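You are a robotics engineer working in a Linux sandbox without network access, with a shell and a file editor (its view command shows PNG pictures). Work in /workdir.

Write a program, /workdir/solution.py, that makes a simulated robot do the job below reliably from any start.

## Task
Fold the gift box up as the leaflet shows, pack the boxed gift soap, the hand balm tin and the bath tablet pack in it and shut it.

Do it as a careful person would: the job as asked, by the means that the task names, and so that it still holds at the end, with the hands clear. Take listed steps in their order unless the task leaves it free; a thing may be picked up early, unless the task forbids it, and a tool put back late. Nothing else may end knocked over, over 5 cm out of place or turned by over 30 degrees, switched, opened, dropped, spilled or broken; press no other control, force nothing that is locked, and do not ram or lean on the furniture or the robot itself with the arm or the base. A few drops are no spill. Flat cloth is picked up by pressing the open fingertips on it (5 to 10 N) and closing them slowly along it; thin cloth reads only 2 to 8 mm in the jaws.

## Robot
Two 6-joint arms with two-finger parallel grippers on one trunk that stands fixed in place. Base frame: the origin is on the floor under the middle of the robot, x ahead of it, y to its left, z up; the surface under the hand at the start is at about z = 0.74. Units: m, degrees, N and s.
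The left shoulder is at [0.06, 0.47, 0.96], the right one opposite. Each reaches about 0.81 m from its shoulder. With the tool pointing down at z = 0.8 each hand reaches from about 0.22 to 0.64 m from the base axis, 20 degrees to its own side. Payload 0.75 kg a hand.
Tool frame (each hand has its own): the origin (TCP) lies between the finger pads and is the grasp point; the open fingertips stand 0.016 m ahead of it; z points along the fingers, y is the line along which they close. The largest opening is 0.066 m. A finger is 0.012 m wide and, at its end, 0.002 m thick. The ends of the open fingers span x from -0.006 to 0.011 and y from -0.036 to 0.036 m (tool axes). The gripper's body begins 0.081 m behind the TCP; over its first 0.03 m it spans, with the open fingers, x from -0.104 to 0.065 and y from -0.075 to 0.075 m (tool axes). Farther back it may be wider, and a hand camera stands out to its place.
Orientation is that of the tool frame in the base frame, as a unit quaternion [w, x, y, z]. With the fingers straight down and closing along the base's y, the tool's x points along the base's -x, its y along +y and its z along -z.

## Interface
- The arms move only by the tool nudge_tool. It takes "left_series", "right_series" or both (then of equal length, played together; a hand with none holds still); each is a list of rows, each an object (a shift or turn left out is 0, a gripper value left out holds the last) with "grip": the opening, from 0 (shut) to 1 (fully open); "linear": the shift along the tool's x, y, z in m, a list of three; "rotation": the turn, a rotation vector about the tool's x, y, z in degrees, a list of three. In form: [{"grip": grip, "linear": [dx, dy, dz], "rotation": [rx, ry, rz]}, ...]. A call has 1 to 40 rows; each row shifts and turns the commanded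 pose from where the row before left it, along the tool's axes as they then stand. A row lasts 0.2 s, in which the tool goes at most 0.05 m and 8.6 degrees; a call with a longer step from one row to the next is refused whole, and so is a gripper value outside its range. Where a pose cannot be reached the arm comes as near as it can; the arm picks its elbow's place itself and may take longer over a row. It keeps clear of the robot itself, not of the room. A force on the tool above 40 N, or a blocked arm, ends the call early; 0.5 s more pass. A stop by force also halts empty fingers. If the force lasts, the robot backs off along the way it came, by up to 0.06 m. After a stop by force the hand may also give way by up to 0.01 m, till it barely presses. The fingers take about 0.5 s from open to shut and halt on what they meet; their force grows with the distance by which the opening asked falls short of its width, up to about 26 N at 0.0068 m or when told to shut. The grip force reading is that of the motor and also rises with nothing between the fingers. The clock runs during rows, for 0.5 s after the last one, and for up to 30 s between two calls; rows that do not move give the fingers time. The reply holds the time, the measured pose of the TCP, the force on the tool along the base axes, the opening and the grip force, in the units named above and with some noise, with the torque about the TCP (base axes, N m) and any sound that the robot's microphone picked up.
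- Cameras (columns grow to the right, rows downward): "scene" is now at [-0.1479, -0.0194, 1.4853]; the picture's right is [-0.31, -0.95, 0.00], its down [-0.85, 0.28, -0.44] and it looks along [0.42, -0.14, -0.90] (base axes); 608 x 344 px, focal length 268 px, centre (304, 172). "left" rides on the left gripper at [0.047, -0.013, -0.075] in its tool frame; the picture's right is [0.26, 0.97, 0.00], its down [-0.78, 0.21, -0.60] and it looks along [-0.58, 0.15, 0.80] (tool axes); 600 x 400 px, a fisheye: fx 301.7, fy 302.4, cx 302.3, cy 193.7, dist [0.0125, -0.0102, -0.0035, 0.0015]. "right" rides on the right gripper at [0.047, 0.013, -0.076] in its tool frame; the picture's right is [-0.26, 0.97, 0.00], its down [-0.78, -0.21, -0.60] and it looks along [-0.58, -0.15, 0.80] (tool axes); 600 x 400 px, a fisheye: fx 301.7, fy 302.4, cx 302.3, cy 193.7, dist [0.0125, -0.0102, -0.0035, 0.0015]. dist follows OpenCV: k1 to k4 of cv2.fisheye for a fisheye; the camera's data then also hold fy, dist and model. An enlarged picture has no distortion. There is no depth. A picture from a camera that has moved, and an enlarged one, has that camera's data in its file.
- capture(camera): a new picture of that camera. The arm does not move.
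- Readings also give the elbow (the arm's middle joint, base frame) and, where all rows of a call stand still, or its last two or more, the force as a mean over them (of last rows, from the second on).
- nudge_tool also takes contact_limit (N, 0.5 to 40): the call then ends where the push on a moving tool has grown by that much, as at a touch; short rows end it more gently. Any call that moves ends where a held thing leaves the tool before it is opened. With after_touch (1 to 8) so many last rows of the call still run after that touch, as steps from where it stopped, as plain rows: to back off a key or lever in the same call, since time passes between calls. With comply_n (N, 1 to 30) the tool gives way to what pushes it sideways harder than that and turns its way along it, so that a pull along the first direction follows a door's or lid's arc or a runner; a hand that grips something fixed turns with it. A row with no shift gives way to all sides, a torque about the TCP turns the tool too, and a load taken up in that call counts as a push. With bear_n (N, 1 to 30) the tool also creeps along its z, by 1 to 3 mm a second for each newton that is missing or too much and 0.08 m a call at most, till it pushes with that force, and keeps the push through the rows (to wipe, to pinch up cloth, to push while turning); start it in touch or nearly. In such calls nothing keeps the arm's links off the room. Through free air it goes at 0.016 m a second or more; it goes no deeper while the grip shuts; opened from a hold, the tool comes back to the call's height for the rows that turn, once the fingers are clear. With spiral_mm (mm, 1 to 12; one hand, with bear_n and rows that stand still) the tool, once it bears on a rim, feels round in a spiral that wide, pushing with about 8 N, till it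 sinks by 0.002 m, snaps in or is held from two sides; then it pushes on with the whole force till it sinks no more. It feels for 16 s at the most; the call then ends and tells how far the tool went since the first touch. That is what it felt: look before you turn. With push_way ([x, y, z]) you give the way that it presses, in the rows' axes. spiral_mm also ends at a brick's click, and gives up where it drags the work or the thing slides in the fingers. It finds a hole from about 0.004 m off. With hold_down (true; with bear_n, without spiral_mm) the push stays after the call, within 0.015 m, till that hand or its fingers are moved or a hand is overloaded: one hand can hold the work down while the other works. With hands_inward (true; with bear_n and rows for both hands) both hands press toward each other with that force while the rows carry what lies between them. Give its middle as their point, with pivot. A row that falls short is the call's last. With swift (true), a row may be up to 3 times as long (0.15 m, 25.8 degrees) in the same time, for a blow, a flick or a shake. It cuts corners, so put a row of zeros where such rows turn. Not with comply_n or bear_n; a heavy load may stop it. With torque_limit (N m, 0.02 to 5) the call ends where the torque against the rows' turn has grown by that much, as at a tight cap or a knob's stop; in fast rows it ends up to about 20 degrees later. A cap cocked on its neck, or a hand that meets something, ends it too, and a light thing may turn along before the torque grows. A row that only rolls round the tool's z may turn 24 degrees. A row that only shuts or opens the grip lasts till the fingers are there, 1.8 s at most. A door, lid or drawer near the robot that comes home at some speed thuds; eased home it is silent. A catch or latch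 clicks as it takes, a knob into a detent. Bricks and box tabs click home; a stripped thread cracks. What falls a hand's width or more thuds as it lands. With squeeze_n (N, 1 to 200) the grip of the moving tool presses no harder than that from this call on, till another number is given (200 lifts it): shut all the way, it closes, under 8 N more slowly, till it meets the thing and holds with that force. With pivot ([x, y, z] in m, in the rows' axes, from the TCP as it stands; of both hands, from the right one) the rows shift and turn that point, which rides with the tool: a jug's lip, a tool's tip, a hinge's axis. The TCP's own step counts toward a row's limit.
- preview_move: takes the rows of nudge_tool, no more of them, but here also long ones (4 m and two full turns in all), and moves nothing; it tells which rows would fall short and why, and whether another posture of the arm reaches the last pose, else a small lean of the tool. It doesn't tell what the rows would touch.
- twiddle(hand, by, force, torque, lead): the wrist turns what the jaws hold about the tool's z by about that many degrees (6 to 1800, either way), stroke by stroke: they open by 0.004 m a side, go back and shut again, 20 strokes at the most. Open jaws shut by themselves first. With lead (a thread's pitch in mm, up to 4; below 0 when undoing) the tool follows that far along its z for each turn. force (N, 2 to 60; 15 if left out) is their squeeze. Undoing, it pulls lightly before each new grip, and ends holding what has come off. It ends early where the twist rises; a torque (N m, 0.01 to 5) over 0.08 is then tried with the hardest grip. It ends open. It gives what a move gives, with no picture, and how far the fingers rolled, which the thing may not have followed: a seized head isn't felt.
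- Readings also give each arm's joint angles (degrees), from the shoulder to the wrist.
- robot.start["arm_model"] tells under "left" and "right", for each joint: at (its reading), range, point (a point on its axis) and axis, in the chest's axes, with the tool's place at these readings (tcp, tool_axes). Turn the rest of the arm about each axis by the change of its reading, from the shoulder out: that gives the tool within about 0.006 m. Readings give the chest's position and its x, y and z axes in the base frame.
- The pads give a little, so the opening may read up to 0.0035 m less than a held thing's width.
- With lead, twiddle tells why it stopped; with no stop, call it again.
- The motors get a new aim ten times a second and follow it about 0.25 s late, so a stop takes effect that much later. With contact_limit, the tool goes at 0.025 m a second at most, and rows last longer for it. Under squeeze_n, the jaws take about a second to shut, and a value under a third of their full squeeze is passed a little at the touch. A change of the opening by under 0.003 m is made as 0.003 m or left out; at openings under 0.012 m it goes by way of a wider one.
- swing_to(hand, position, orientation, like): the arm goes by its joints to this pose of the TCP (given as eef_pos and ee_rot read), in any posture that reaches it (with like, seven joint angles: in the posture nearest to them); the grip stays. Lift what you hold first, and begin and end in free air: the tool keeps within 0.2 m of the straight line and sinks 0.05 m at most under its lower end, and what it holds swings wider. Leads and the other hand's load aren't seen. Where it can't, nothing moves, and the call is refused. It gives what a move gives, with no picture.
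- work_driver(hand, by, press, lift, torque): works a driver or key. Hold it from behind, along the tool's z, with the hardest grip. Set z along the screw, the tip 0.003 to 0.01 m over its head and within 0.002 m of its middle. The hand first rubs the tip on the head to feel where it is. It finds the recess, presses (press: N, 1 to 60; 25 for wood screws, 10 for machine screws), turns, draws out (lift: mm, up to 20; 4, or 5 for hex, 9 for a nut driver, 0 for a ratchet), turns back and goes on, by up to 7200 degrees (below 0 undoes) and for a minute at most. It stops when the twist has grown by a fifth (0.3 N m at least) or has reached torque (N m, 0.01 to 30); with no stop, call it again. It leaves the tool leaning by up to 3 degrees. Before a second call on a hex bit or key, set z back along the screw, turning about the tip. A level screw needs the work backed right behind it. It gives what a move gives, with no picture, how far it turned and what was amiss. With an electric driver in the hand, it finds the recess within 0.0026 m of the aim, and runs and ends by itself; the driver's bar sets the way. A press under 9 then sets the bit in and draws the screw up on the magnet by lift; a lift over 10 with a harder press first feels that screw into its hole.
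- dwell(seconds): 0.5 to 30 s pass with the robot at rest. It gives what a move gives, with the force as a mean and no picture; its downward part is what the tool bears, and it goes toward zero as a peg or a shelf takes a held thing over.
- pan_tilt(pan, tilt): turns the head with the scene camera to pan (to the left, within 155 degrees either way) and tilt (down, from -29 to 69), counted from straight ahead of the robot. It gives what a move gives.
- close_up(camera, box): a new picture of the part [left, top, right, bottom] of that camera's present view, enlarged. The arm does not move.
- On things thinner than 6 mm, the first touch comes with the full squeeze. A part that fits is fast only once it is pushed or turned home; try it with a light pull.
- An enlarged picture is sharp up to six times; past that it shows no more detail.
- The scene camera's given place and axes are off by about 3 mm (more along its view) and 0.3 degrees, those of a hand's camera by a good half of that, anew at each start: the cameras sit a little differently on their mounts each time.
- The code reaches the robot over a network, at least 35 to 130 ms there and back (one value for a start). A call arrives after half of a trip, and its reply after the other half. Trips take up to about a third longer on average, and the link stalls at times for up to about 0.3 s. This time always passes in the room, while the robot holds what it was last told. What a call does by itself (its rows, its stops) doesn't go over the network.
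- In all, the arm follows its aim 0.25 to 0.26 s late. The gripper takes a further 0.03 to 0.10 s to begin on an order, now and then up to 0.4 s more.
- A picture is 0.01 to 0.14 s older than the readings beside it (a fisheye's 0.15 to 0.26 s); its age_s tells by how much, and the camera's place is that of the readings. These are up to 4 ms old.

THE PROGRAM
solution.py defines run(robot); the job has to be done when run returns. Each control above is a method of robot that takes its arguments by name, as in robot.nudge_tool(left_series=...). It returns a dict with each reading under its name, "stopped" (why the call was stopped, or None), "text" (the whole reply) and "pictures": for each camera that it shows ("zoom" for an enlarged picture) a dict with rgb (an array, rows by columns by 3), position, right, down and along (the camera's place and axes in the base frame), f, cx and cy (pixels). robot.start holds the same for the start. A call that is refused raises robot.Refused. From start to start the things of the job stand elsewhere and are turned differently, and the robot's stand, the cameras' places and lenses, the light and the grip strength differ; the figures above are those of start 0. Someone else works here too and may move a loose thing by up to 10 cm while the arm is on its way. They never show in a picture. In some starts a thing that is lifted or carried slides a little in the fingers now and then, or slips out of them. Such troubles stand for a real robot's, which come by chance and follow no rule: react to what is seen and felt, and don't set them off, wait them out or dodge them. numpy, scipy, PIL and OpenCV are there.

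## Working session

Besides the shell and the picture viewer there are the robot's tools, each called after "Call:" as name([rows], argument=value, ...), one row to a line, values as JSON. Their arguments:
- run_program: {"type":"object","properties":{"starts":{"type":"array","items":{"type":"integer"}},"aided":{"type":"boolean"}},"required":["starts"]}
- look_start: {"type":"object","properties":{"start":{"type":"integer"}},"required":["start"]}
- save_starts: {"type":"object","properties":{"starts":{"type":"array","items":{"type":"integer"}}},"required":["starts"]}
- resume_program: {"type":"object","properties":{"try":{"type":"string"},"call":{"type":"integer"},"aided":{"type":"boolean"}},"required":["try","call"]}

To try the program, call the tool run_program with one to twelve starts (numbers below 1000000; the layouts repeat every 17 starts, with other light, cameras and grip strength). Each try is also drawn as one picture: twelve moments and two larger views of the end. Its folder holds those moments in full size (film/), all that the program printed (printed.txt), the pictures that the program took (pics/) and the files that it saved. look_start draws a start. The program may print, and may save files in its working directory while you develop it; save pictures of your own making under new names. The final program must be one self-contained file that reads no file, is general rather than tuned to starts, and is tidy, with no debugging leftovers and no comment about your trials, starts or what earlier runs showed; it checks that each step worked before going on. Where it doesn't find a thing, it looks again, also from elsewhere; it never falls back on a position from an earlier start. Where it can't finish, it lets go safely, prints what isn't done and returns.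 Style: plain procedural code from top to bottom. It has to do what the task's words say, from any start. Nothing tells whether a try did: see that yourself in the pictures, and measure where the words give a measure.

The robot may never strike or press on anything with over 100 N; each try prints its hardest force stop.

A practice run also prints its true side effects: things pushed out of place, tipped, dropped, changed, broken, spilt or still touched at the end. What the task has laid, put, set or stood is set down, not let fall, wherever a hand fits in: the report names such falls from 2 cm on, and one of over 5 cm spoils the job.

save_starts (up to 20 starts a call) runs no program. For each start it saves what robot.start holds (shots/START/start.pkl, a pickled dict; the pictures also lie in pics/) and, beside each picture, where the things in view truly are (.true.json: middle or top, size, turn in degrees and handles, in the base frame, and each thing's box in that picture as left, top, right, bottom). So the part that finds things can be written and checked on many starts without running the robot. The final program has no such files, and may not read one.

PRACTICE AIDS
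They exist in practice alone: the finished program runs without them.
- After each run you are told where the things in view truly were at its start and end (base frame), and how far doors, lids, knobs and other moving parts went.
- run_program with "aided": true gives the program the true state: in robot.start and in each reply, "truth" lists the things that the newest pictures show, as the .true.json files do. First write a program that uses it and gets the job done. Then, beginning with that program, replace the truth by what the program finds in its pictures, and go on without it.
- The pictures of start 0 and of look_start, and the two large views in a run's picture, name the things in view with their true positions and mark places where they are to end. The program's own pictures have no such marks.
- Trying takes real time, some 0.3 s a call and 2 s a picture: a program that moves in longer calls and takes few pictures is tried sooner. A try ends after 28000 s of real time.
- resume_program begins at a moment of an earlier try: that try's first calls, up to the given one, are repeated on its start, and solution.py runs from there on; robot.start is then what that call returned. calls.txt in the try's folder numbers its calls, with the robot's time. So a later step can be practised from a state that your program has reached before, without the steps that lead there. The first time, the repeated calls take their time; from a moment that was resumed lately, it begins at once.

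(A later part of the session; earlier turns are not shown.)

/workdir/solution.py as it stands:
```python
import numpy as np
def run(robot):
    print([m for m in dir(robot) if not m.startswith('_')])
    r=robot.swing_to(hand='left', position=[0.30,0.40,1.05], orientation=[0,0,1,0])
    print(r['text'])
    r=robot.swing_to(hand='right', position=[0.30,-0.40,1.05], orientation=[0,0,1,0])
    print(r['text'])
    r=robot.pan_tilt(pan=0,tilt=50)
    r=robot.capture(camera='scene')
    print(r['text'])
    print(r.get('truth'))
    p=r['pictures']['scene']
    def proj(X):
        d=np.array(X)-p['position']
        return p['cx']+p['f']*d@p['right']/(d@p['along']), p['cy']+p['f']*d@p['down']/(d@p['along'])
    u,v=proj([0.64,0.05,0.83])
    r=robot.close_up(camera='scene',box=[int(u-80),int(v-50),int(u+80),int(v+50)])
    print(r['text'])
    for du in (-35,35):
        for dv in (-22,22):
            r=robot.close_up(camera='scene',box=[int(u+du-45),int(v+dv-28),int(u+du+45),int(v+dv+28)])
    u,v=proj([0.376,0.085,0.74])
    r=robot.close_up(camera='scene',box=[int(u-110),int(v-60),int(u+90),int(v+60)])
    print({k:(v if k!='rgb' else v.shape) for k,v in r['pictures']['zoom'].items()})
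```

```bash
cd /workdir; ls runs/003_start0 runs/003_start0/*; cat runs/003_start0/calls.txt; head -c 5000 runs/003_start0/printed.txt
```

```text
runs/003_start0/calls.txt
runs/003_start0/film.png
runs/003_start0/printed.txt
runs/003_start0/solution.py

runs/003_start0:
calls.txt
film
film.png
pics
printed.txt
solution.py

runs/003_start0/film:
00_0s.png
01_0s.png
02_0s.png
03_5s.png
04_5s.png
05_5s.png
06_5s.png
07_5s.png
08_5s.png
09_5s.png
10_5s.png
11_5s.png

runs/003_start0/pics:
000_left.json
000_left.png
000_right.json
000_right.png
000_scene.json
000_scene.png
004_scene.json
004_scene.png
005_zoom.json
005_zoom.png
006_zoom.json
006_zoom.png
007_zoom.json
007_zoom.png
008_zoom.json
008_zoom.png
009_zoom.json
009_zoom.png
010_zoom.json
010_zoom.png
1 1.7 s swing_to
2 3.1 s swing_to
3 4.4 s pan_tilt
4 4.5 s capture
5 4.7 s close_up
6 4.8 s close_up
7 4.9 s close_up
8 5.1 s close_up
9 5.2 s close_up
10 5.3 s close_up
['Refused', 'start']
time_s: 1.7
left_eef_pos: [0.3013, 0.3984, 1.0462]
left_ee_rot: [-0.006, 0.0, 1.0, 0.002]
left_contact_force: [5.2, -3.5, 1.6]
left_ft_torque: [-0.06, -0.09, 0.13]
left_opening: 0.0659
left_grasp_force: 0.1
left_joint angles: [16.5, -19.7, 0.0, 112.9, 0.1, 87.6, 16.4]
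left_elbow: [0.017, 0.4831, 1.263]
right_eef_pos: [0.3564, -0.2177, 1.0537]
right_ee_rot: [-0.008, -0.001, 1.0, -0.007]
right_contact_force: [-1.5, -1.7, -1.1]
right_ft_torque: [0.05, -0.05, -0.02]
right_opening: 0.0659
right_grasp_force: 0.1
right_joint angles: [40.4, 6.6, 0.0, 83.0, 0.0, 91.7, 40.3]
right_elbow: [0.1309, -0.409, 1.2511]
chest position: [0.0, 0.0002, 0.9601]
chest axes: [[1.0, 0.0001, 0.0], [-0.0001, 1.0, 0.0], [0.0, 0.0, 1.0]]
head pan, tilt: [-18.3, 63.8]
time_s: 3.1
left_eef_pos: [0.3008, 0.3985, 1.0459]
left_ee_rot: [-0.007, 0.001, 1.0, 0.002]
left_contact_force: [3.8, -2.1, 1.9]
left_ft_torque: [-0.04, -0.04, 0.08]
left_opening: 0.0659
left_grasp_force: 0.1
left_joint angles: [16.5, -19.8, 0.0, 113.0, 0.1, 87.6, 16.3]
left_elbow: [0.016, 0.483, 1.262]
right_eef_pos: [0.3013, -0.3987, 1.0464]
right_ee_rot: [-0.009, -0.001, 1.0, -0.003]
right_contact_force: [4.7, 2.0, 2.5]
right_ft_torque: [-0.03, 0.06, -0.07]
right_opening: 0.0659
right_grasp_force: 0.2
right_joint angles: [16.5, -19.6, 0.0, 112.8, 0.0, 87.9, 16.4]
right_elbow: [0.017, -0.483, 1.2631]
chest position: [0.0, 0.0002, 0.9601]
chest axes: [[1.0, -0.0001, 0.0], [0.0001, 1.0, 0.0], [0.0, 0.0, 1.0]]
head pan, tilt: [-18.3, 63.8]
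taken
[{'name': 'gift box', 'centre': [0.376, 0.085, 0.741], 'size': [0.173, 0.163, 0.003], 'yaw': 24.0, 'tilt': 0, 'foot_top_z': [0.74, 0.743]}, {'name': 'boxed gift soap', 'centre': [0.491, -0.199, 0.751], 'size': [0.075, 0.048, 0.022], 'yaw': -79.0, 'tilt': 0, 'foot_top_z': [0.74, 0.762]}, {'name': 'gift box inside', 'top': [0.376, 0.086, 0.743], 'size': [0.146, 0.126], 'yaw': 24.0}, {'name': 'hand balm tin', 'centre': [0.28, -0.199, 0.75], 'size': [0.048, 0.048, 0.02], 'yaw': 32.0, 'tilt': 0, 'foot_top_z': [0.74, 0.76]}, {'name': 'bath tablet pack', 'centre': [0.378, -0.204, 0.75], 'size': [0.085, 0.036, 0.02], 'yaw': 92.0, 'tilt': 0, 'foot_top_z': [0.74, 0.76]}, {'name': 'gift box lid flap', 'centre': [0.25, 0.367, 0.741], 'handles': [[0.244, 0.381, 0.741]], 'moves': 'turns', 'axis': [0.91, 0.41, 0.0], 'pivot': [0.259, 0.347, 0.741], 'now': 0.0, 'shut_open': [90.0, 0.0]}, {'name': 'gift box right lid wing', 'centre': [0.382, 0.322, 0.741], 'handles': [[0.392, 0.341, 0.741]], 'moves': 'turns', 'axis': [0.41, -0.91, 0.0], 'pivot': [0.365, 0.311, 0.741], 'now': 0.0, 'shut_open': [90.0, 0.0]}, {'name': 'gift box lid', 'centre': [0.29, 0.277, 0.741], 'moves': 'turns', 'axis': [0.91, 0.41, 0.0], 'pivot': [0.321, 0.207, 0.741], 'now': 0.0, 'shut_open': [90.0, 0.0]}, {'name': 'gift box left lid wing', 'centre': [0.195, 0.239, 0.741], 'handles': [[0.175, 0.243, 0.741]], 'moves': 'turns', 'axis': [-0.41, 0.91, 0.0], 'pivot': [0.215, 0.244, 0.741], 'now': 0.0, 'shut_open': [90.0, 0.0]}, {'name': 'gift box back wall', 'centre': [0.332, 0.183, 0.741], 'moves': 'turns', 'axis': [0.91, 0.41, 0.0], 'pivot': [0.343, 0.159, 0.741], 'now': -0.0, 'shut_open': [90.0, 0.0]}, {'name': 'gift box right back ear', 'centre': [0.435, 0.229, 0.741], 'handles': [[0.422, 0.248, 0.741]], 'moves':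 'turns', 'axis': [0.91, 0.41, 0.0], 'pivot': [0.448, 0.202, 0.741], 'now': 0.0, 'shut_open': [90.0, 0.0]}, {'name': 'gift box left back ear', 'centre': [0.229, 0.137, 0.741], 'handles': [[0.23, 0.162, 0.741]], 'moves': 'turns', 'axis': [0.91, 0.41, 0.0], 'pivot': [0.24, 0.109, 0.741], 'now': 0.0, 'shut_open': [90.0, 0.0]}, {'name': 'gift box right side', 'centre': [0.48, 0.131, 0.741], 'moves': 'turns', 'axis': [0.41, -0.91, 0.0], 'pivot': [0.455, 0.12, 0.741], 'now': -0.0, 'shut_open': [90.0, 0.0]}]
3.44 times; it has an f, cx and cy of its own
{'position': array([-1.3010e-01,  1.0000e-04,  1.5021e+00]), 'right': array([ 0.0012, -1.    ,  0.    ]), 'down': array([-0.7667, -0.0009, -0.642 ]), 'along': array([ 0.642 ,  0.0008, -0.7667]), 'f': 766.8, 'cx': 404.3, 'cy': 88.9, 'age_s': 0.034, 'rgb': (344, 608, 3)}
```

View /workdir/runs/003_start0/film.png

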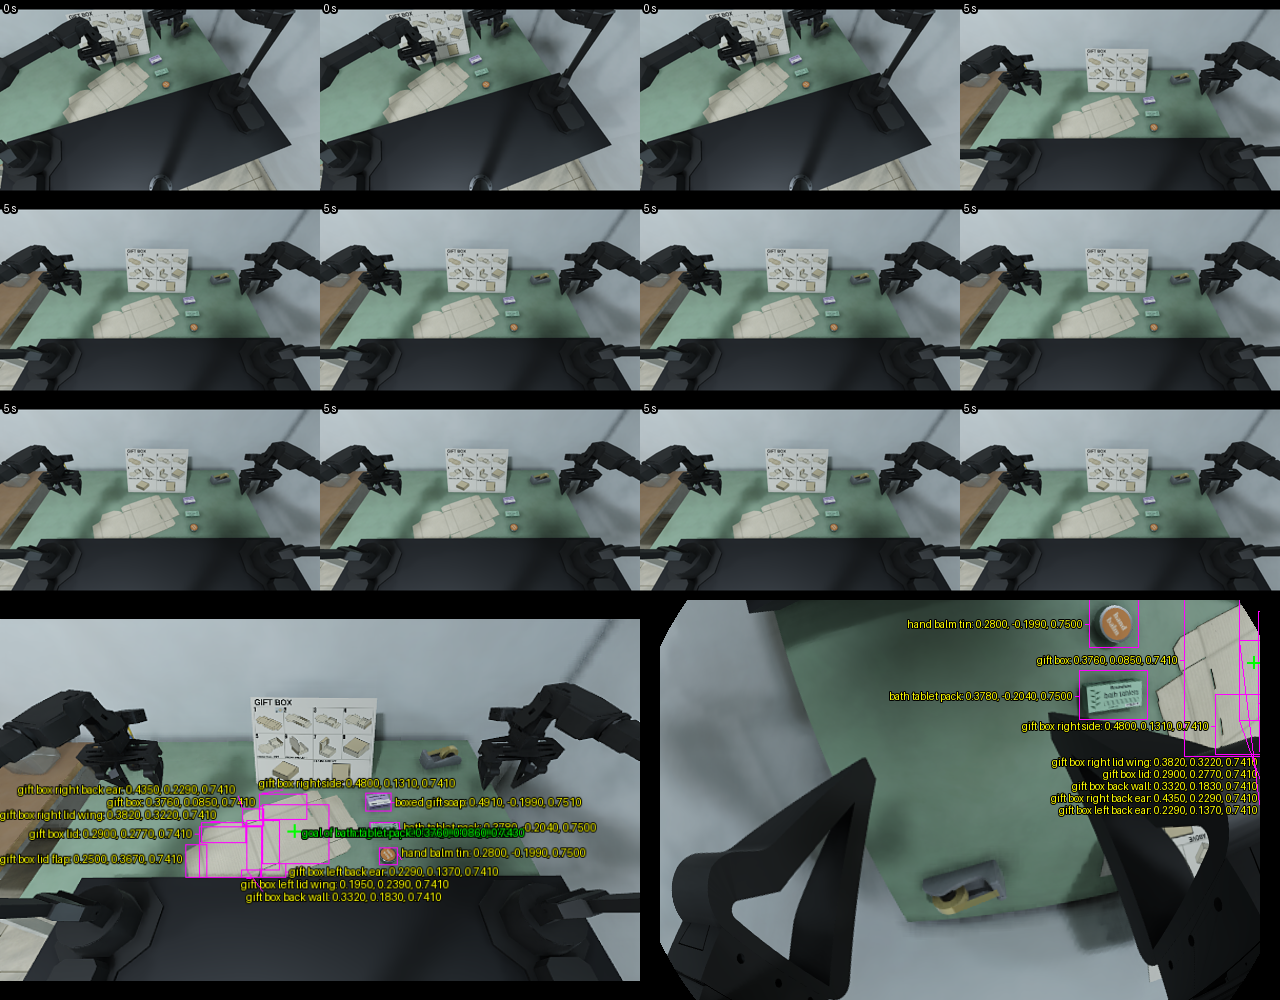

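```bash
cd /workdir; python3 -c "
import cv2,numpy as np
r=lambda n:cv2.imread(f'runs/003_start0/pics/{n:03d}_zoom.png')
print([r(n).shape for n in range(5,11)])
im=np.vstack([np.hstack([r(6),r(8)]),np.hstack([r(7),r(9)]),np.hstack([r(5),r(10)])])
cv2.imwrite('tmp/a.png',cv2.resize(im,None,fx=1.5,fy=1.5,interpolation=cv2.INTER_CUBIC))"
```

```text
[(344, 608, 3), (344, 608, 3), (344, 608, 3), (344, 608, 3), (344, 608, 3), (344, 608, 3)]
```

View /workdir/tmp/a.png

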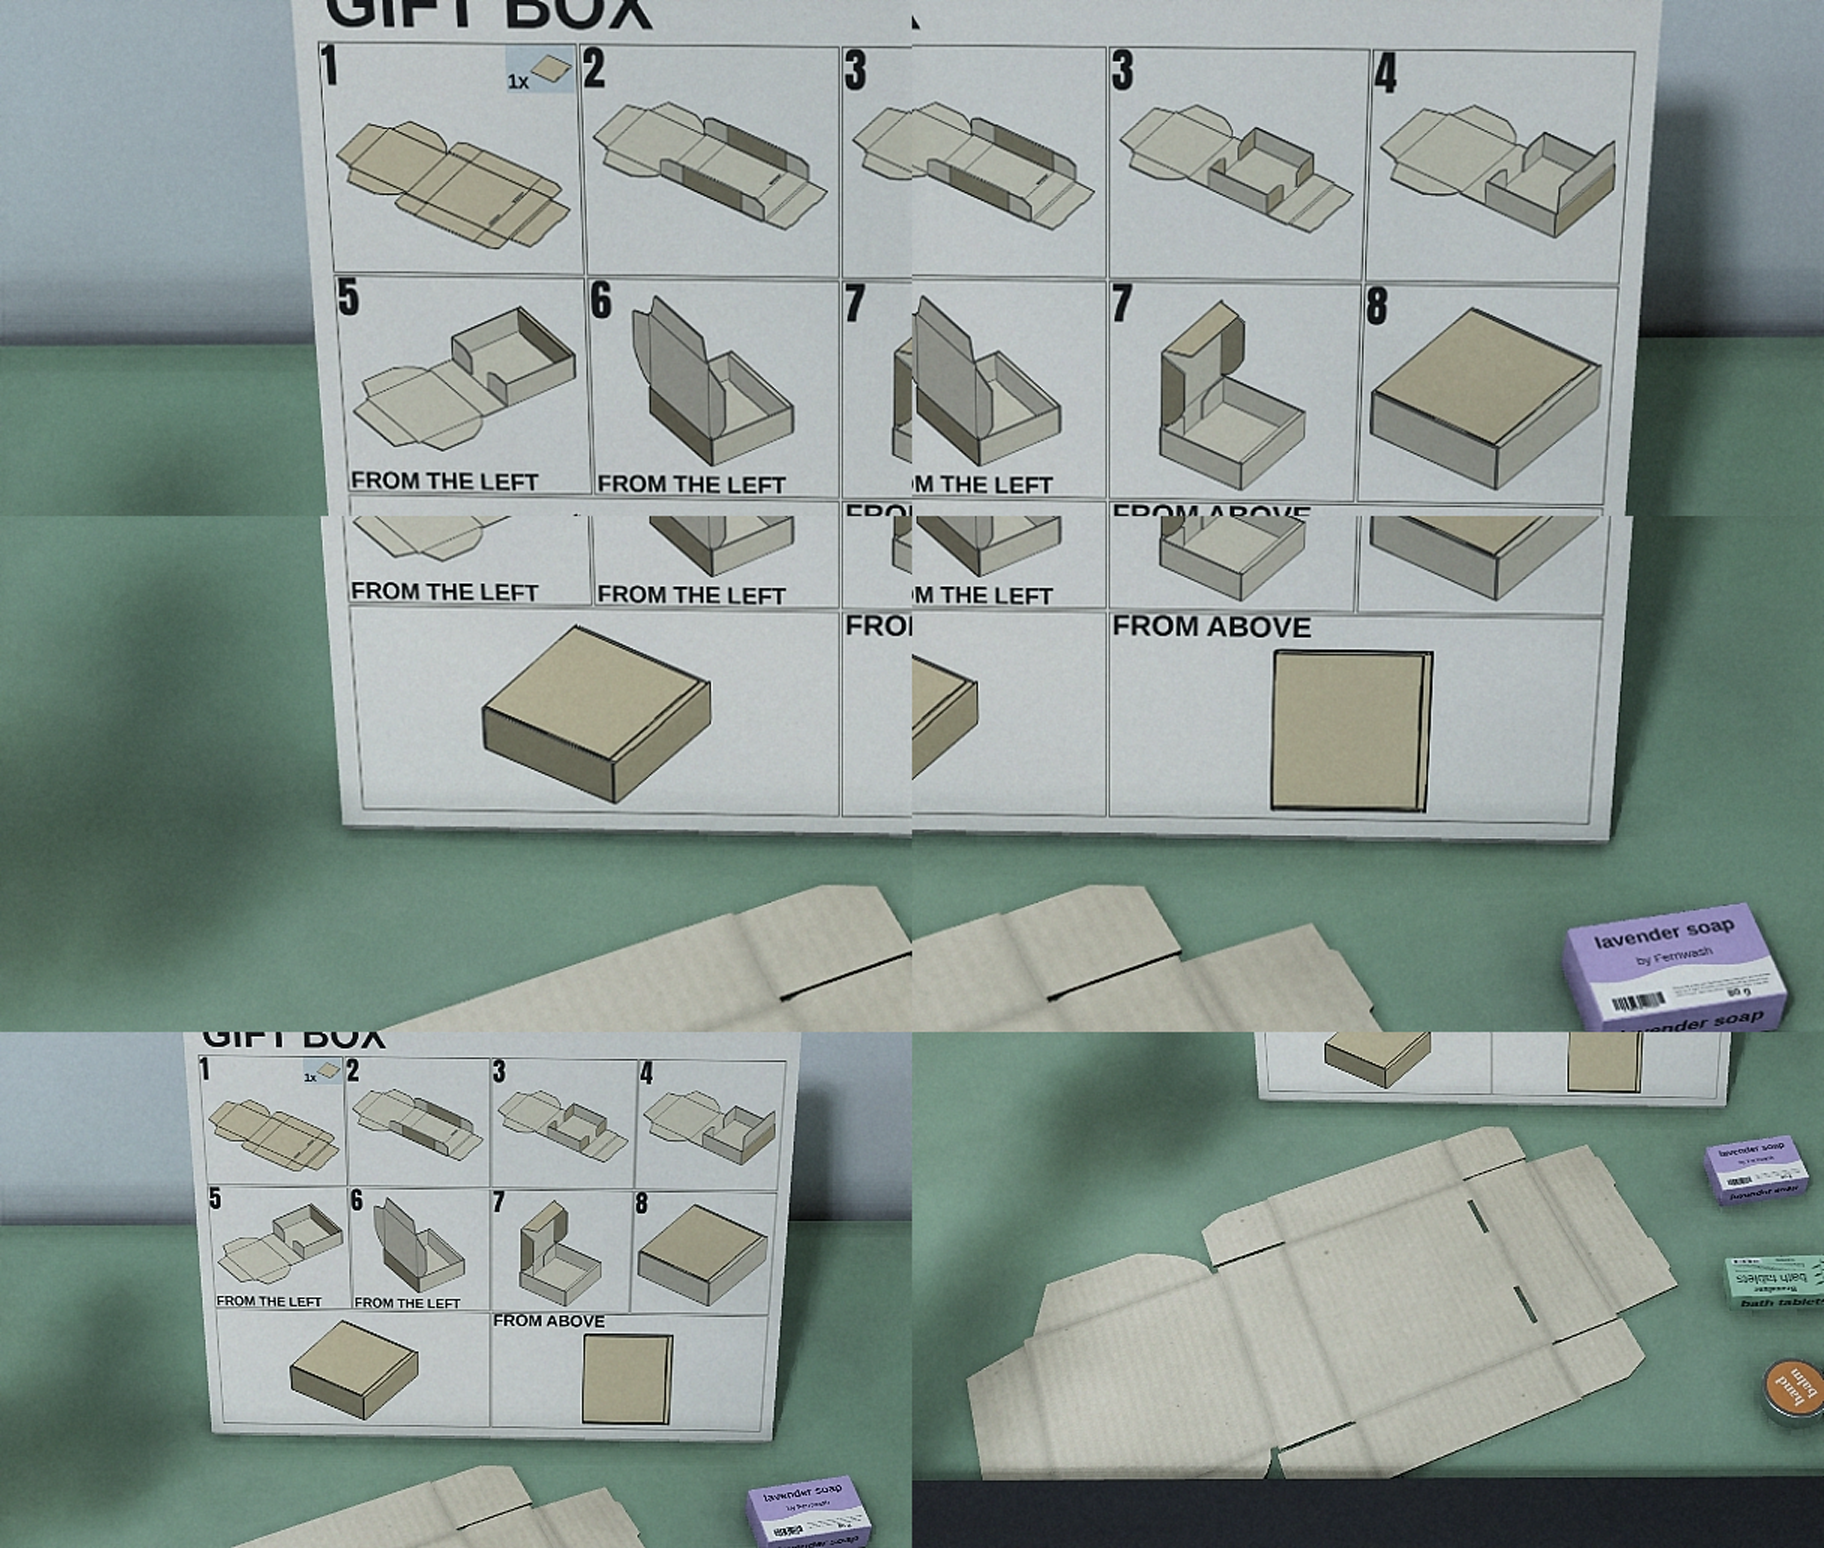

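```bash
cd /workdir; pip list 2>/dev/null | head -40; cat > tmp/geo.py <<'E'
import json,glob,numpy as np,collections
D=collections.defaultdict(list)
for i in range(17):
    T={}
    for f in glob.glob(f'shots/{i}/pics/*.true.json'):
        for t in json.load(open(f))['things']: T[t['name']]=t
    b=T['gift box']
    P=lambda n:np.array(T[n]['pivot'][:2])
    d=P('gift box lid')-P('gift box inner wall'); yaw=np.arctan2(-d[0],d[1])
    c=(P('gift box left side')+P('gift box right side')+P('gift box front wall')+P('gift box back wall'))/4
    R=np.array([[np.cos(yaw),np.sin(yaw)],[-np.sin(yaw),np.cos(yaw)]])
    for n,t in T.items():
        if 'moves' in t:
            D[n].append(np.r_[R@(np.array(t['pivot'][:2])-c),R@(np.array(t['centre'][:2])-c),R@(np.array(t.get('handles',[t['centre']])[0][:2])-c)])
    print(i,c.round(4),np.degrees(yaw).round(1),[(n,t['centre'],t['size'],t['yaw']) for n,t in T.items() if 'gift' not in n and 'balm' not in n and 'bath' not in n])
for n,v in D.items(): print(n,len(v),(np.mean(v,0)*1000).round(1),(np.std(v,0).max()*1000).round(1))
E
python3 tmp/geo.py
```

```text
0 [0.3762 0.0845] 24.2 []
1 [0.466  0.2528] -1.7 []
2 [0.354  0.1023] 14.5 []Traceback (most recent call last):
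  File "/workdir/tmp/geo.py", line 9, in <module>
    d=P('gift box lid')-P('gift box inner wall'); yaw=np.arctan2(-d[0],d[1])
      ~^^^^^^^^^^^^^^^^
  File "/workdir/tmp/geo.py", line 8, in <lambda>
    P=lambda n:np.array(T[n]['pivot'][:2])
                        ~^^^
KeyError: 'gift box lid'
```

```bash
cd /workdir; cat > tmp/geo.py <<'E'
import json,glob,numpy as np,collections
D=collections.defaultdict(list)
for i in range(17):
    T={}
    for f in glob.glob(f'shots/{i}/pics/*.true.json'):
        for t in json.load(open(f))['things']: T[t['name']]=t
    b=T['gift box']
    P=lambda n:np.array(T[n]['pivot'][:2])
    far=[n for n in ('gift box lid flap','gift box lid','gift box back wall') if n in T][0]
    near=[n for n in ('gift box inner wall','gift box wall top','gift box front wall') if n in T][0]
    d=P(far)-P(near); yaw=np.arctan2(-d[0],d[1])
    c=(P('gift box left side')+P('gift box right side'))/2
    R=np.array([[np.cos(yaw),np.sin(yaw)],[-np.sin(yaw),np.cos(yaw)]])
    for n,t in T.items():
        if 'moves' in t:
            D[n].append(np.r_[R@(np.array(t['pivot'][:2])-c),R@(np.array(t['centre'][:2])-c),R@(np.array(t.get('handles',[t['centre']])[0][:2])-c)])
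    print(i,c.round(4),np.degrees(yaw).round(1),[(n,t['centre'],t['size'],t['yaw']) for n,t in T.items() if 'gift' not in n and 'balm' not in n and 'bath' not in n])
for n,v in D.items(): print(n,len(v),(np.mean(v,0)*1000).round(1),(np.std(v,0).max()*1000).round(1))
E
python3 tmp/geo.py; python3 -c "
import importlib
for m in 'mujoco matplotlib numba torch sklearn skimage trimesh'.split():
    try: importlib.import_module(m); print(m,'yes')
    except Exception as e: print(m,'no')
"; which gcc g++ cc; python3 --version
```

```text
0 [0.376  0.0845] 24.2 []
1 [0.466 0.253] -1.7 []
2 [0.354  0.1025] 14.5 []
3 [0.3895 0.151 ] -1.3 []
4 [0.427  0.1575] 24.2 []
5 [0.2875 0.1355] 1.7 []
6 [0.3705 0.148 ] -17.1 []
7 [0.3355 0.16  ] -8.0 [('leaflet', [0.601, 0.233, 0.873], [0.42, 0.193, 0.265], -89.0)]
8 [0.41  0.122] -13.5 []
9 [0.3765 0.08  ] 3.3 []
10 [0.4135 0.246 ] 0.8 []
11 [0.44  0.174] 10.9 []
12 [0.415 0.059] 34.7 []
13 [0.3215 0.1055] 9.0 []
mujoco yes
matplotlib no
numba no
torch no
sklearn no
skimage no
trimesh no
Python 3.13.15Traceback (most recent call last):
  File "/workdir/tmp/geo.py", line 12, in <module>
    c=(P('gift box left side')+P('gift box right side'))/2
       ~^^^^^^^^^^^^^^^^^^^^^^
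  File "/workdir/tmp/geo.py", line 8, in <lambda>
    P=lambda n:np.array(T[n]['pivot'][:2])
                        ~^^^
KeyError: 'gift box left side'
which: no gcc in (/usr/local/sbin:/usr/local/bin:/usr/sbin:/usr/bin:/sbin:/bin)
which: no g++ in (/usr/local/sbin:/usr/local/bin:/usr/sbin:/usr/bin:/sbin:/bin)
which: no cc in (/usr/local/sbin:/usr/local/bin:/usr/sbin:/usr/bin:/sbin:/bin)
```

```bash
cd /workdir; sed -i "s/^    b=T\['gift box'\]/    if 'gift box left side' not in T: continue/" tmp/geo.py; python3 tmp/geo.py | tail -17; python3 -c "import mujoco; print(mujoco.__version__)"
cat > tmp/rect.py <<'E'
import cv2,json,numpy as np
im=cv2.imread('runs/003_start0/pics/010_zoom.png'); c=json.load(open('runs/003_start0/pics/010_zoom.json'))
yaw=np.radians(24.2); ctr=np.array([0.376,0.0845])
s=3.0
Y,X=np.meshgrid(np.arange(350,-220,-1/s)/1000,np.arange(160,-160,-1/s)/1000)
W=np.stack([ctr[0]+np.cos(yaw)*X-np.sin(yaw)*Y,ctr[1]+np.sin(yaw)*X+np.cos(yaw)*Y,0*X+0.743],-1)-c['position']
u=c['cx']+c['f']*(W@c['right'])/(W@c['along']);v=c['cy']+c['f']*(W@c['down'])/(W@c['along'])
o=cv2.remap(im,u.astype('f'),v.astype('f'),cv2.INTER_CUBIC)
cv2.imwrite('tmp/a.png',o)
E
python3 tmp/rect.py
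```

```text
12 [0.415 0.059] 34.7 []
13 [0.3215 0.1055] 9.0 []
15 [0.3235 0.1645] -12.4 [('tape dispenser', [0.698, -0.37, 0.776], [0.15, 0.058, 0.072], -78.0)]
16 [0.327 0.101] 6.9 []
gift box left side 16 [-8.650e+01  1.000e-01 -1.131e+02 -1.000e-01 -1.131e+02 -1.000e-01] 0.4
gift box back wall 16 [1.000e-01 8.150e+01 2.000e-01 1.081e+02 2.000e-01 1.081e+02] 0.4
gift box left back ear 16 [-113.8   78.2 -112.8  107.5 -102.3  130.2] 0.6
gift box front wall 16 [ 0.000e+00 -8.170e+01  1.000e-01 -1.082e+02  1.000e-01 -1.082e+02] 0.4
gift box left front ear 15 [-113.8  -78.1 -113.  -107.7 -102.5 -130.2] 0.4
gift box right side 16 [ 8.650e+01 -1.000e-01  1.133e+02 -1.000e-01  1.133e+02 -1.000e-01] 0.5
gift box wall top 16 [   0.  -134.6    0.  -138.2    0.  -138.2] 0.5
gift box right back ear 16 [113.8  78.1 113.1 107.5 108.8 130.1] 0.5
gift box inner wall 13 [ 1.000e-01 -1.413e+02 -0.000e+00 -1.677e+02 -1.000e-01 -1.857e+02] 0.5
gift box right front ear 12 [ 113.6  -78.3  113.  -107.5  108.6 -130.4] 0.5
gift box lid 11 [1.000e-01 1.345e+02 3.000e-01 2.111e+02 3.000e-01 2.111e+02] 0.4
gift box left lid wing 7 [ -82.   211.4 -102.1  214.6 -118.9  227.2] 0.5
gift box right lid wing 4 [ 82.  211.4 102.8 214.4 119.2 227.3] 0.5
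3.10.0
```

```bash
cd /workdir; mkdir -p dev; cat > dev/base0.py <<'E'
import pickle, json
import numpy as np
from scipy.spatial.transform import Rotation as Rot

def quat_to_mat(q):
    return Rot.from_quat([q[1], q[2], q[3], q[0]]).as_matrix()
def mat_to_quat(R):
    x, y, z, w = Rot.from_matrix(R).as_quat()
    return [float(w), float(x), float(y), float(z)]
def rot(axis, deg):
    a = np.array(axis, float)
    return Rot.from_rotvec(a / np.linalg.norm(a) * np.radians(deg)).as_matrix()
DOWN = np.diag([-1., 1., -1.])
LOG = []
def keep(r, tag=''):
    LOG.append(dict({k: v for k, v in r.items() if k != 'arm_model'}, tag=tag))
    return r
def dump():
    pickle.dump(LOG, open('log.pkl', 'wb'))
def pose(r, h):
    return np.array(r[h + '_eef_pos']), quat_to_mat(r[h + '_ee_rot'])
def rows_between(p0, R0, p1, R1, n=None, step=0.045, turn=8.0):
    rv = Rot.from_matrix(R0.T @ R1).as_rotvec()
    if n is None:
        n = max(1, int(np.ceil(max(np.linalg.norm(p1 - p0) / step, np.degrees(np.linalg.norm(rv)) / turn))))
    rows = []
    for i in range(n):
        R = R0 @ Rot.from_rotvec(rv * i / n).as_matrix()
        rows.append({'linear': (R.T @ (p1 - p0) / n).tolist(), 'rotation': np.degrees(rv / n).tolist()})
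    return rows
E
cat dev/base0.py > solution.py; cat >> solution.py <<'E'
def show(r,h,tag):
    keep(r,tag)
    print(tag, r['time_s'], r[h+'_eef_pos'], r[h+'_ee_rot'], r[h+'_contact_force'], r[h+'_opening'], r['stopped'], list(r.get('pictures',{})))
def run(robot):
    r=robot.swing_to(hand='right', position=[0.30,-0.30,1.0], orientation=[0,0,1,0])
    r=robot.swing_to(hand='left', position=[0.33,0.15,0.95], orientation=[0,0,1,0])
    show(r,'left','swing')
    for i in range(3):
        r=robot.nudge_tool(left_series=[{}]*3); show(r,'left','zero')
    print(r['text'][:1500])
    for i in range(5):
        r=robot.nudge_tool(left_series=[{'linear':[0,0.002,0]}]); show(r,'left','y+2')
    for i in range(5):
        r=robot.nudge_tool(left_series=[{'linear':[0,-0.002,0]}]); show(r,'left','y-2')
    for i in range(4):
        r=robot.nudge_tool(left_series=[{'linear':[0,0,0.002]}]); show(r,'left','z+2')
    for i in range(4):
        r=robot.nudge_tool(left_series=[{'linear':[0,0,-0.002]}]); show(r,'left','z-2')
    r=robot.nudge_tool(left_series=[{'linear':[0,0,0.04]}]*2); show(r,'left','z+80')
    r=robot.dwell(seconds=1); show(r,'left','dwell')
    r=robot.capture(camera='left'); keep(r,'cap')
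    r=robot.nudge_tool(left_series=[{'grip':0}]); show(r,'left','shut')
    r=robot.capture(camera='left'); keep(r,'cap')
    r=robot.nudge_tool(left_series=[{'linear':[0,0,0.02]}]*8,contact_limit=5); show(r,'left','touch')
    print(r['text'][:1500])
    for i in range(2):
        r=robot.nudge_tool(left_series=[{}]*3); show(r,'left','zero')
    r=robot.capture(camera='left'); keep(r,'cap')
    r=robot.nudge_tool(left_series=[{'linear':[0,0,0.003]}]); show(r,'left','z+3')
    r=robot.nudge_tool(left_series=[{'linear':[0,0,0.003]}]); show(r,'left','z+3')
    r=robot.nudge_tool(left_series=[{'linear':[0,0,0.003]}]); show(r,'left','z+3')
    for i in range(2):
        r=robot.nudge_tool(left_series=[{}]*3); show(r,'left','zero')
    r=robot.nudge_tool(left_series=[{}]*5,bear_n=8,hold_down=True); show(r,'left','bear')
    print(r['text'][:300])
    r=robot.dwell(seconds=1); show(r,'left','dwell')
    r=robot.nudge_tool(left_series=[{'linear':[0,0,-0.04]}]*3); show(r,'left','up')
    dump()
E
```

```text
(no output)
```

Call:
run_program(starts=[0], aided=true)

```text
start 0: the program ran to its end; ended at 43 s after 40 calls; force stops 0; side effects: none; picture: runs/004_start0/film.png
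truly, at the start (base frame, m): gift box middle [0.376, 0.085, 0.741], turned 24.0 degrees; boxed gift soap middle [0.491, -0.199, 0.751], turned -79.0 degrees; gift box inside top [0.376, 0.086, 0.743], turned 24.0 degrees; hand balm tin middle [0.28, -0.199, 0.75], turned 32.0 degrees; bath tablet pack middle [0.378, -0.204, 0.75], turned 92.0 degrees; gift box left side middle [0.273, 0.038, 0.741], turned to -0.0 degrees (shut 90.0, open 0.0); gift box back wall middle [0.332, 0.183, 0.741], turned to -0.0 degrees (shut 90.0, open 0.0); gift box left back ear middle [0.229, 0.137, 0.741], turned to 0.0 degrees (shut 90.0, open 0.0); gift box front wall middle [0.421, -0.014, 0.741], turned to -0.0 degrees (shut 90.0, open 0.0); gift box left front ear middle [0.317, -0.06, 0.741], turned to -0.0 degrees (shut 90.0, open 0.0); gift box right side middle [0.48, 0.131, 0.741], turned to -0.0 degrees (shut 90.0, open 0.0); gift box wall top middle [0.433, -0.041, 0.741], turned to -0.0 degrees (shut 90.0, open 0.0); gift box right back ear middle [0.435, 0.229, 0.741], turned to 0.0 degrees (shut 90.0, open 0.0); gift box inner wall middle [0.445, -0.068, 0.741], turned to -0.0 degrees (shut 90.0, open 0.0); gift box right front ear middle [0.523, 0.033, 0.741], turned to -0.0 degrees (shut 90.0, open 0.0); gift box lid middle [0.29, 0.277, 0.741], turned to 0.0 degrees (shut 90.0, open 0.0)
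truly, at the end (base frame, m): gift box middle [0.377, 0.084, 0.742], turned 24.0 degrees; boxed gift soap middle [0.491, -0.199, 0.751], turned -79.0 degrees; gift box inside top [0.376, 0.086, 0.743], turned 24.0 degrees; hand balm tin middle [0.28, -0.199, 0.75], turned 32.0 degrees; bath tablet pack middle [0.378, -0.204, 0.75], turned 92.0 degrees; gift box back wall middle [0.333, 0.183, 0.741], turned to -0.0 degrees (shut 90.0, open 0.0); gift box left back ear middle [0.23, 0.136, 0.742], turned to 0.0 degrees (shut 90.0, open 0.0); gift box left side middle [0.274, 0.038, 0.742], turned to 0.0 degrees (shut 90.0, open 0.0); gift box lid middle [0.291, 0.277, 0.741], turned to 0.0 degrees (shut 90.0, open 0.0); gift box right back ear middle [0.436, 0.228, 0.742], turned to 0.0 degrees (shut 90.0, open 0.0); gift box right side middle [0.48, 0.13, 0.742], turned to 0.0 degrees (shut 90.0, open 0.0); gift box left lid wing middle [0.196, 0.238, 0.741], turned to 0.0 degrees (shut 90.0, open 0.0); gift box right lid wing middle [0.383, 0.322, 0.742], turned to 0.0 degrees (shut 90.0, open 0.0); gift box front wall middle [0.421, -0.015, 0.742], turned to 0.0 degrees (shut 90.0, open 0.0); gift box left front ear middle [0.318, -0.06, 0.742], turned to 0.0 degrees (shut 90.0, open 0.0); gift box wall top middle [0.433, -0.042, 0.742], turned to -0.0 degrees (shut 90.0, open 0.0)
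truly, parts that move: gift box left side turns from 90 (shut) to 0 (open) degrees: -0 at the start, -0 to -0 on the way, 0 at the end; gift box back wall turns from 90 (shut) to 0 (open) degrees: -0 at the start, -0 to -0 on the way, -0 at the end; gift box left back ear turns from 90 (shut) to 0 (open) degrees: 0 at the start, 0 to 0 on the way, 0 at the end; gift box front wall turns from 90 (shut) to 0 (open) degrees: -0 at the start, -0 to -0 on the way, 0 at the end; gift box left front ear turns from 90 (shut) to 0 (open) degrees: -0 at the start, -0 to -0 on the way, 0 at the end; gift box right side turns from 90 (shut) to 0 (open) degrees: -0 at the start, -0 to -0 on the way, 0 at the end; gift box wall top turns from 90 (shut) to 0 (open) degrees: -0 at the start, -0 to -0 on the way, -0 at the end; gift box right back ear turns from 90 (shut) to 0 (open) degrees: 0 at the start, 0 to 0 on the way, 0 at the end
.005, -0.001, 1.0, 0.003] [0.9, -0.4, 2.1] 0.0 None []
touch 31.1 [0.3304, 0.1536, 0.7579] [-0.003, -0.001, 1.0, 0.003] [-0.8, 0.2, 1.9] 0.0 stopped in row 6 (left hand): the force on the tool changed by as much as was asked; the commanded pose now lies on the row's line, as far along as the tool got []
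time_s: 31.1
left_eef_pos: [0.3304, 0.1536, 0.7579]
left_ee_rot: [-0.003, -0.001, 1.0, 0.003]
left_contact_force: [-0.8, 0.2, 1.9]
left_ft_torque: [-0.03, -0.02, -0.06]
left_opening: 0.0
left_grasp_force: 20.0
left_joint angles: [49.5, 33.3, 0.0, 103.9, 0.1, 43.3, 49.5]
left_elbow: [0.1989, 0.307, 1.178]
right_eef_pos: [0.2995, -0.2988, 0.9938]
right_ee_rot: [-0.007, -0.002, 1.0, -0.005]
right_contact_force: [1.9, 0.4, 1.7]
right_ft_torque: [-0.05, 0.03, 0.01]
right_opening: 0.0659
right_grasp_force: 0.1
right_joint angles: [35.6, -9.9, 0.0, 113.9, 0.0, 77.1, 35.3]
right_elbow: [0.066, -0.466, 1.2661]
left joints allow a turn about the tool's z of: [220.0, -120.0]
chest position: [0.0, 0.0002, 0.9601]
chest axes: [[1.0, 0.0, 0.0], [0.0, 1.0, 0.0001], [0.0, -0.0001, 1.0]]
head pan, tilt: [-18.3, 63.8]
stopped in row 6 (left hand): the force on the tool changed by as much as was asked; the commanded pose now lies on the row's line, as far along as the tool got
zero 32.3 [0.3303, 0.1536, 0.7579] [-0.003, -0.001, 1.0, 0.003] [0.1, 0.8, 2.3] 0.0 None []
zero 33.5 [0.3303, 0.1536, 0.758] [-0.003, -0.001, 1.0, 0.003] [-0.2, 1.1, 1.0] 0.0 None []
z+3 34.5 [0.3304, 0.1536, 0.758] [-0.003, -0.001, 1.0, 0.003] [-2.3, 2.2, 4.1] 0.0 None []
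z+3 35.3 [0.3307, 0.1533, 0.758] [-0.002, -0.001, 1.0, 0.003] [-2.9, 3.6, 8.0] 0.0 None []
z+3 36.2 [0.3309, 0.1531, 0.758] [-0.002, -0.001, 1.0, 0.002] [-5.3, 6.7, 14.4] 0.0 None []
zero 37.5 [0.3312, 0.1528, 0.7579] [-0.002, -0.001, 1.0, 0.002] [-6.2, 6.2, 14.3] 0.0 None []
zero 38.7 [0.3312, 0.1528, 0.7579] [-0.002, -0.001, 1.0, 0.002] [-6.3, 7.9, 15.0] 0.0 None []
bear 40.3 [0.3313, 0.1527, 0.7578] [-0.002, -0.001, 1.0, 0.002] [-3.6, 3.2, 9.3] 0.0 None []
time_s: 40.3
left_eef_pos: [0.3313, 0.1527, 0.7578]
left_ee_rot: [-0.002, -0.001, 1.0, 0.002]
left_contact_force: [-3.6, 3.2, 9.3]
left_mean force: [-3.35, 3.92, 11.39]
left_still pressing with: 8
left_ft_torque: [-0.01, -0.02, 0.0]
left_opening: 0.0
left_grasp_force: 20.0
left_joint angles: [49.5, 
dwell 42.0 [0.3313, 0.1526, 0.7579] [-0.001, -0.001, 1.0, 0.002] [-3.0, 3.2, 12.0] 0.0 None []
up 43.2 [0.329, 0.1546, 0.8631] [-0.01, 0.0, 1.0, 0.011] [-0.4, 0.2, -4.3] 0.0 None []
```

```bash
cd /workdir; d=$(ls -d runs/*|tail -1); ls $d $d/pics | head -40; cat $d/printed.txt | grep -v "^right_\|^chest\|^head"
```

```text
runs/004_start0:
calls.txt
film
film.png
log.pkl
pics
printed.txt
solution.py

runs/004_start0/pics:
000_left.json
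000_left.png
000_right.json
000_right.png
000_scene.json
000_scene.png
030_left.json
030_left.png
032_left.json
032_left.png
037_left.json
037_left.png
swing 2.7 [0.328, 0.1493, 0.9374] [-0.011, -0.001, 1.0, 0.012] [5.0, -7.0, -0.1] 0.0659 None []
zero 3.9 [0.3278, 0.1495, 0.9372] [-0.011, -0.001, 1.0, 0.012] [5.2, -7.2, 0.8] 0.0659 None []
zero 5.2 [0.3278, 0.1496, 0.9372] [-0.011, -0.001, 1.0, 0.012] [6.0, -7.7, 0.1] 0.0659 None []
zero 6.4 [0.3278, 0.1496, 0.9372] [-0.011, -0.001, 1.0, 0.012] [6.0, -8.3, 0.5] 0.0659 None []
time_s: 6.4
left_eef_pos: [0.3278, 0.1496, 0.9372]
left_ee_rot: [-0.011, -0.001, 1.0, 0.012]
left_contact_force: [6.0, -8.3, 0.5]
left_mean force: [5.03, -7.2, -0.47]
left_ft_torque: [0.06, 0.05, 0.09]
left_opening: 0.0659
left_grasp_force: 0.1
left_joint angles: [50.1, 16.0, 0.0, 92.5, 0.1, 73.5, 50.0]
left_elbow: [0.1503, 0.3629, 1.2321]
left joints allow a turn about the tool's z of: [220.0, -120.0]
y+2 7.2 [0.3278, 0.1515, 0.938] [-0.011, 0.0, 1.0, 0.012] [5.3, -7.1, -0.1] 0.0659 None []
y+2 8.1 [0.3274, 0.1535, 0.9375] [-0.011, 0.0, 1.0, 0.012] [6.1, -7.2, 0.4] 0.0659 None []
y+2 8.9 [0.327, 0.1556, 0.9383] [-0.011, 0.0, 1.0, 0.012] [4.7, -6.7, -0.6] 0.0659 None []
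y+2 9.7 [0.3266, 0.1575, 0.9383] [-0.011, 0.0, 1.0, 0.012] [5.4, -6.8, -0.2] 0.0659 None []
y+2 10.6 [0.3278, 0.1592, 0.9386] [-0.011, 0.0, 1.0, 0.012] [5.7, -7.2, -0.2] 0.0659 None []
y-2 11.4 [0.3279, 0.159, 0.9386] [-0.011, 0.001, 1.0, 0.011] [3.1, -4.5, -0.6] 0.0659 None []
y-2 12.2 [0.3279, 0.159, 0.9386] [-0.011, 0.001, 1.0, 0.011] [0.8, -1.7, -0.5] 0.0659 None []
y-2 13.1 [0.3277, 0.1591, 0.9394] [-0.011, 0.001, 1.0, 0.012] [-2.3, 4.0, -1.9] 0.0659 None []
y-2 13.9 [0.329, 0.1576, 0.9412] [-0.01, 0.0, 1.0, 0.01] [-4.1, 5.1, -2.8] 0.0659 None []
y-2 14.8 [0.3287, 0.1547, 0.9433] [-0.008, 0.0, 1.0, 0.009] [-4.3, 5.6, -1.5] 0.0659 None []
z+2 15.6 [0.3293, 0.1542, 0.9425] [-0.007, 0.0, 1.0, 0.007] [-2.1, 3.8, 1.0] 0.0659 None []
z+2 16.4 [0.3298, 0.1536, 0.942] [-0.006, 0.0, 1.0, 0.006] [-0.6, 2.7, 1.0] 0.0659 None []
z+2 17.2 [0.3309, 0.1524, 0.9397] [-0.005, 0.0, 1.0, 0.005] [-1.0, 2.3, 2.2] 0.0659 None []
z+2 18.1 [0.3309, 0.152, 0.9385] [-0.004, 0.0, 1.0, 0.004] [1.0, -0.4, 2.7] 0.0659 None []
z-2 18.9 [0.3306, 0.1523, 0.9385] [-0.005, 0.0, 1.0, 0.005] [0.2, -0.2, 1.4] 0.0659 None []
z-2 19.8 [0.3296, 0.1532, 0.9387] [-0.007, 0.0, 1.0, 0.007] [-0.2, 1.9, -0.5] 0.0659 None []
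z-2 20.6 [0.329, 0.154, 0.9386] [-0.01, 0.0, 1.0, 0.01] [-2.4, 3.6, -1.6] 0.0659 None []
z-2 21.4 [0.3283, 0.1548, 0.9388] [-0.01, 0.0, 1.0, 0.011] [-3.3, 4.6, -2.2] 0.0659 None []
z+80 22.5 [0.331, 0.1524, 0.8679] [-0.004, -0.001, 1.0, 0.004] [0.9, -0.5, 2.1] 0.0659 None []
dwell 24.1 [0.3311, 0.1522, 0.8674] [-0.004, -0.001, 1.0, 0.004] [1.0, 0.0, 2.8] 0.0659 None []
shut 25.5 [0.3301, 0.1525, 0.8659] [-0.005, -0.001, 1.0, 0.003] [0.9, -0.4, 2.1] 0.0 None []
touch 31.1 [0.3304, 0.1536, 0.7579] [-0.003, -0.001, 1.0, 0.003] [-0.8, 0.2, 1.9] 0.0 stopped in row 6 (left hand): the force on the tool changed by as much as was asked; the commanded pose now lies on the row's line, as far along as the tool got []
time_s: 31.1
left_eef_pos: [0.3304, 0.1536, 0.7579]
left_ee_rot: [-0.003, -0.001, 1.0, 0.003]
left_contact_force: [-0.8, 0.2, 1.9]
left_ft_torque: [-0.03, -0.02, -0.06]
left_opening: 0.0
left_grasp_force: 20.0
left_joint angles: [49.5, 33.3, 0.0, 103.9, 0.1, 43.3, 49.5]
left_elbow: [0.1989, 0.307, 1.178]
left joints allow a turn about the tool's z of: [220.0, -120.0]
stopped in row 6 (left hand): the force on the tool changed by as much as was asked; the commanded pose now lies on the row's line, as far along as the tool got
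zero 32.3 [0.3303, 0.1536, 0.7579] [-0.003, -0.001, 1.0, 0.003] [0.1, 0.8, 2.3] 0.0 None []
zero 33.5 [0.3303, 0.1536, 0.758] [-0.003, -0.001, 1.0, 0.003] [-0.2, 1.1, 1.0] 0.0 None []
z+3 34.5 [0.3304, 0.1536, 0.758] [-0.003, -0.001, 1.0, 0.003] [-2.3, 2.2, 4.1] 0.0 None []
z+3 35.3 [0.3307, 0.1533, 0.758] [-0.002, -0.001, 1.0, 0.003] [-2.9, 3.6, 8.0] 0.0 None []
z+3 36.2 [0.3309, 0.1531, 0.758] [-0.002, -0.001, 1.0, 0.002] [-5.3, 6.7, 14.4] 0.0 None []
zero 37.5 [0.3312, 0.1528, 0.7579] [-0.002, -0.001, 1.0, 0.002] [-6.2, 6.2, 14.3] 0.0 None []
zero 38.7 [0.3312, 0.1528, 0.7579] [-0.002, -0.001, 1.0, 0.002] [-6.3, 7.9, 15.0] 0.0 None []
bear 40.3 [0.3313, 0.1527, 0.7578] [-0.002, -0.001, 1.0, 0.002] [-3.6, 3.2, 9.3] 0.0 None []
time_s: 40.3
left_eef_pos: [0.3313, 0.1527, 0.7578]
left_ee_rot: [-0.002, -0.001, 1.0, 0.002]
left_contact_force: [-3.6, 3.2, 9.3]
left_mean force: [-3.35, 3.92, 11.39]
left_still pressing with: 8
left_ft_torque: [-0.01, -0.02, 0.0]
left_opening: 0.0
left_grasp_force: 20.0
left_joint angles: [49.5, 
dwell 42.0 [0.3313, 0.1526, 0.7579] [-0.001, -0.001, 1.0, 0.002] [-3.0, 3.2, 12.0] 0.0 None []
up 43.2 [0.329, 0.1546, 0.8631] [-0.01, 0.0, 1.0, 0.011] [-0.4, 0.2, -4.3] 0.0 None []
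```

```bash
cd /workdir; python3 -c "
import cv2,numpy as np
r=lambda n:cv2.imread(f'runs/004_start0/pics/{n:03d}_left.png')
f=cv2.imread('runs/004_start0/film/'+sorted(__import__('os').listdir('runs/004_start0/film'))[9]); print(f.shape)
f=cv2.resize(f,(600,400))
im=np.vstack([np.hstack([r(30),r(32)]),np.hstack([r(37),f])])
cv2.imwrite('tmp/a.png',im)"
```

```text
(400, 640, 3)
```

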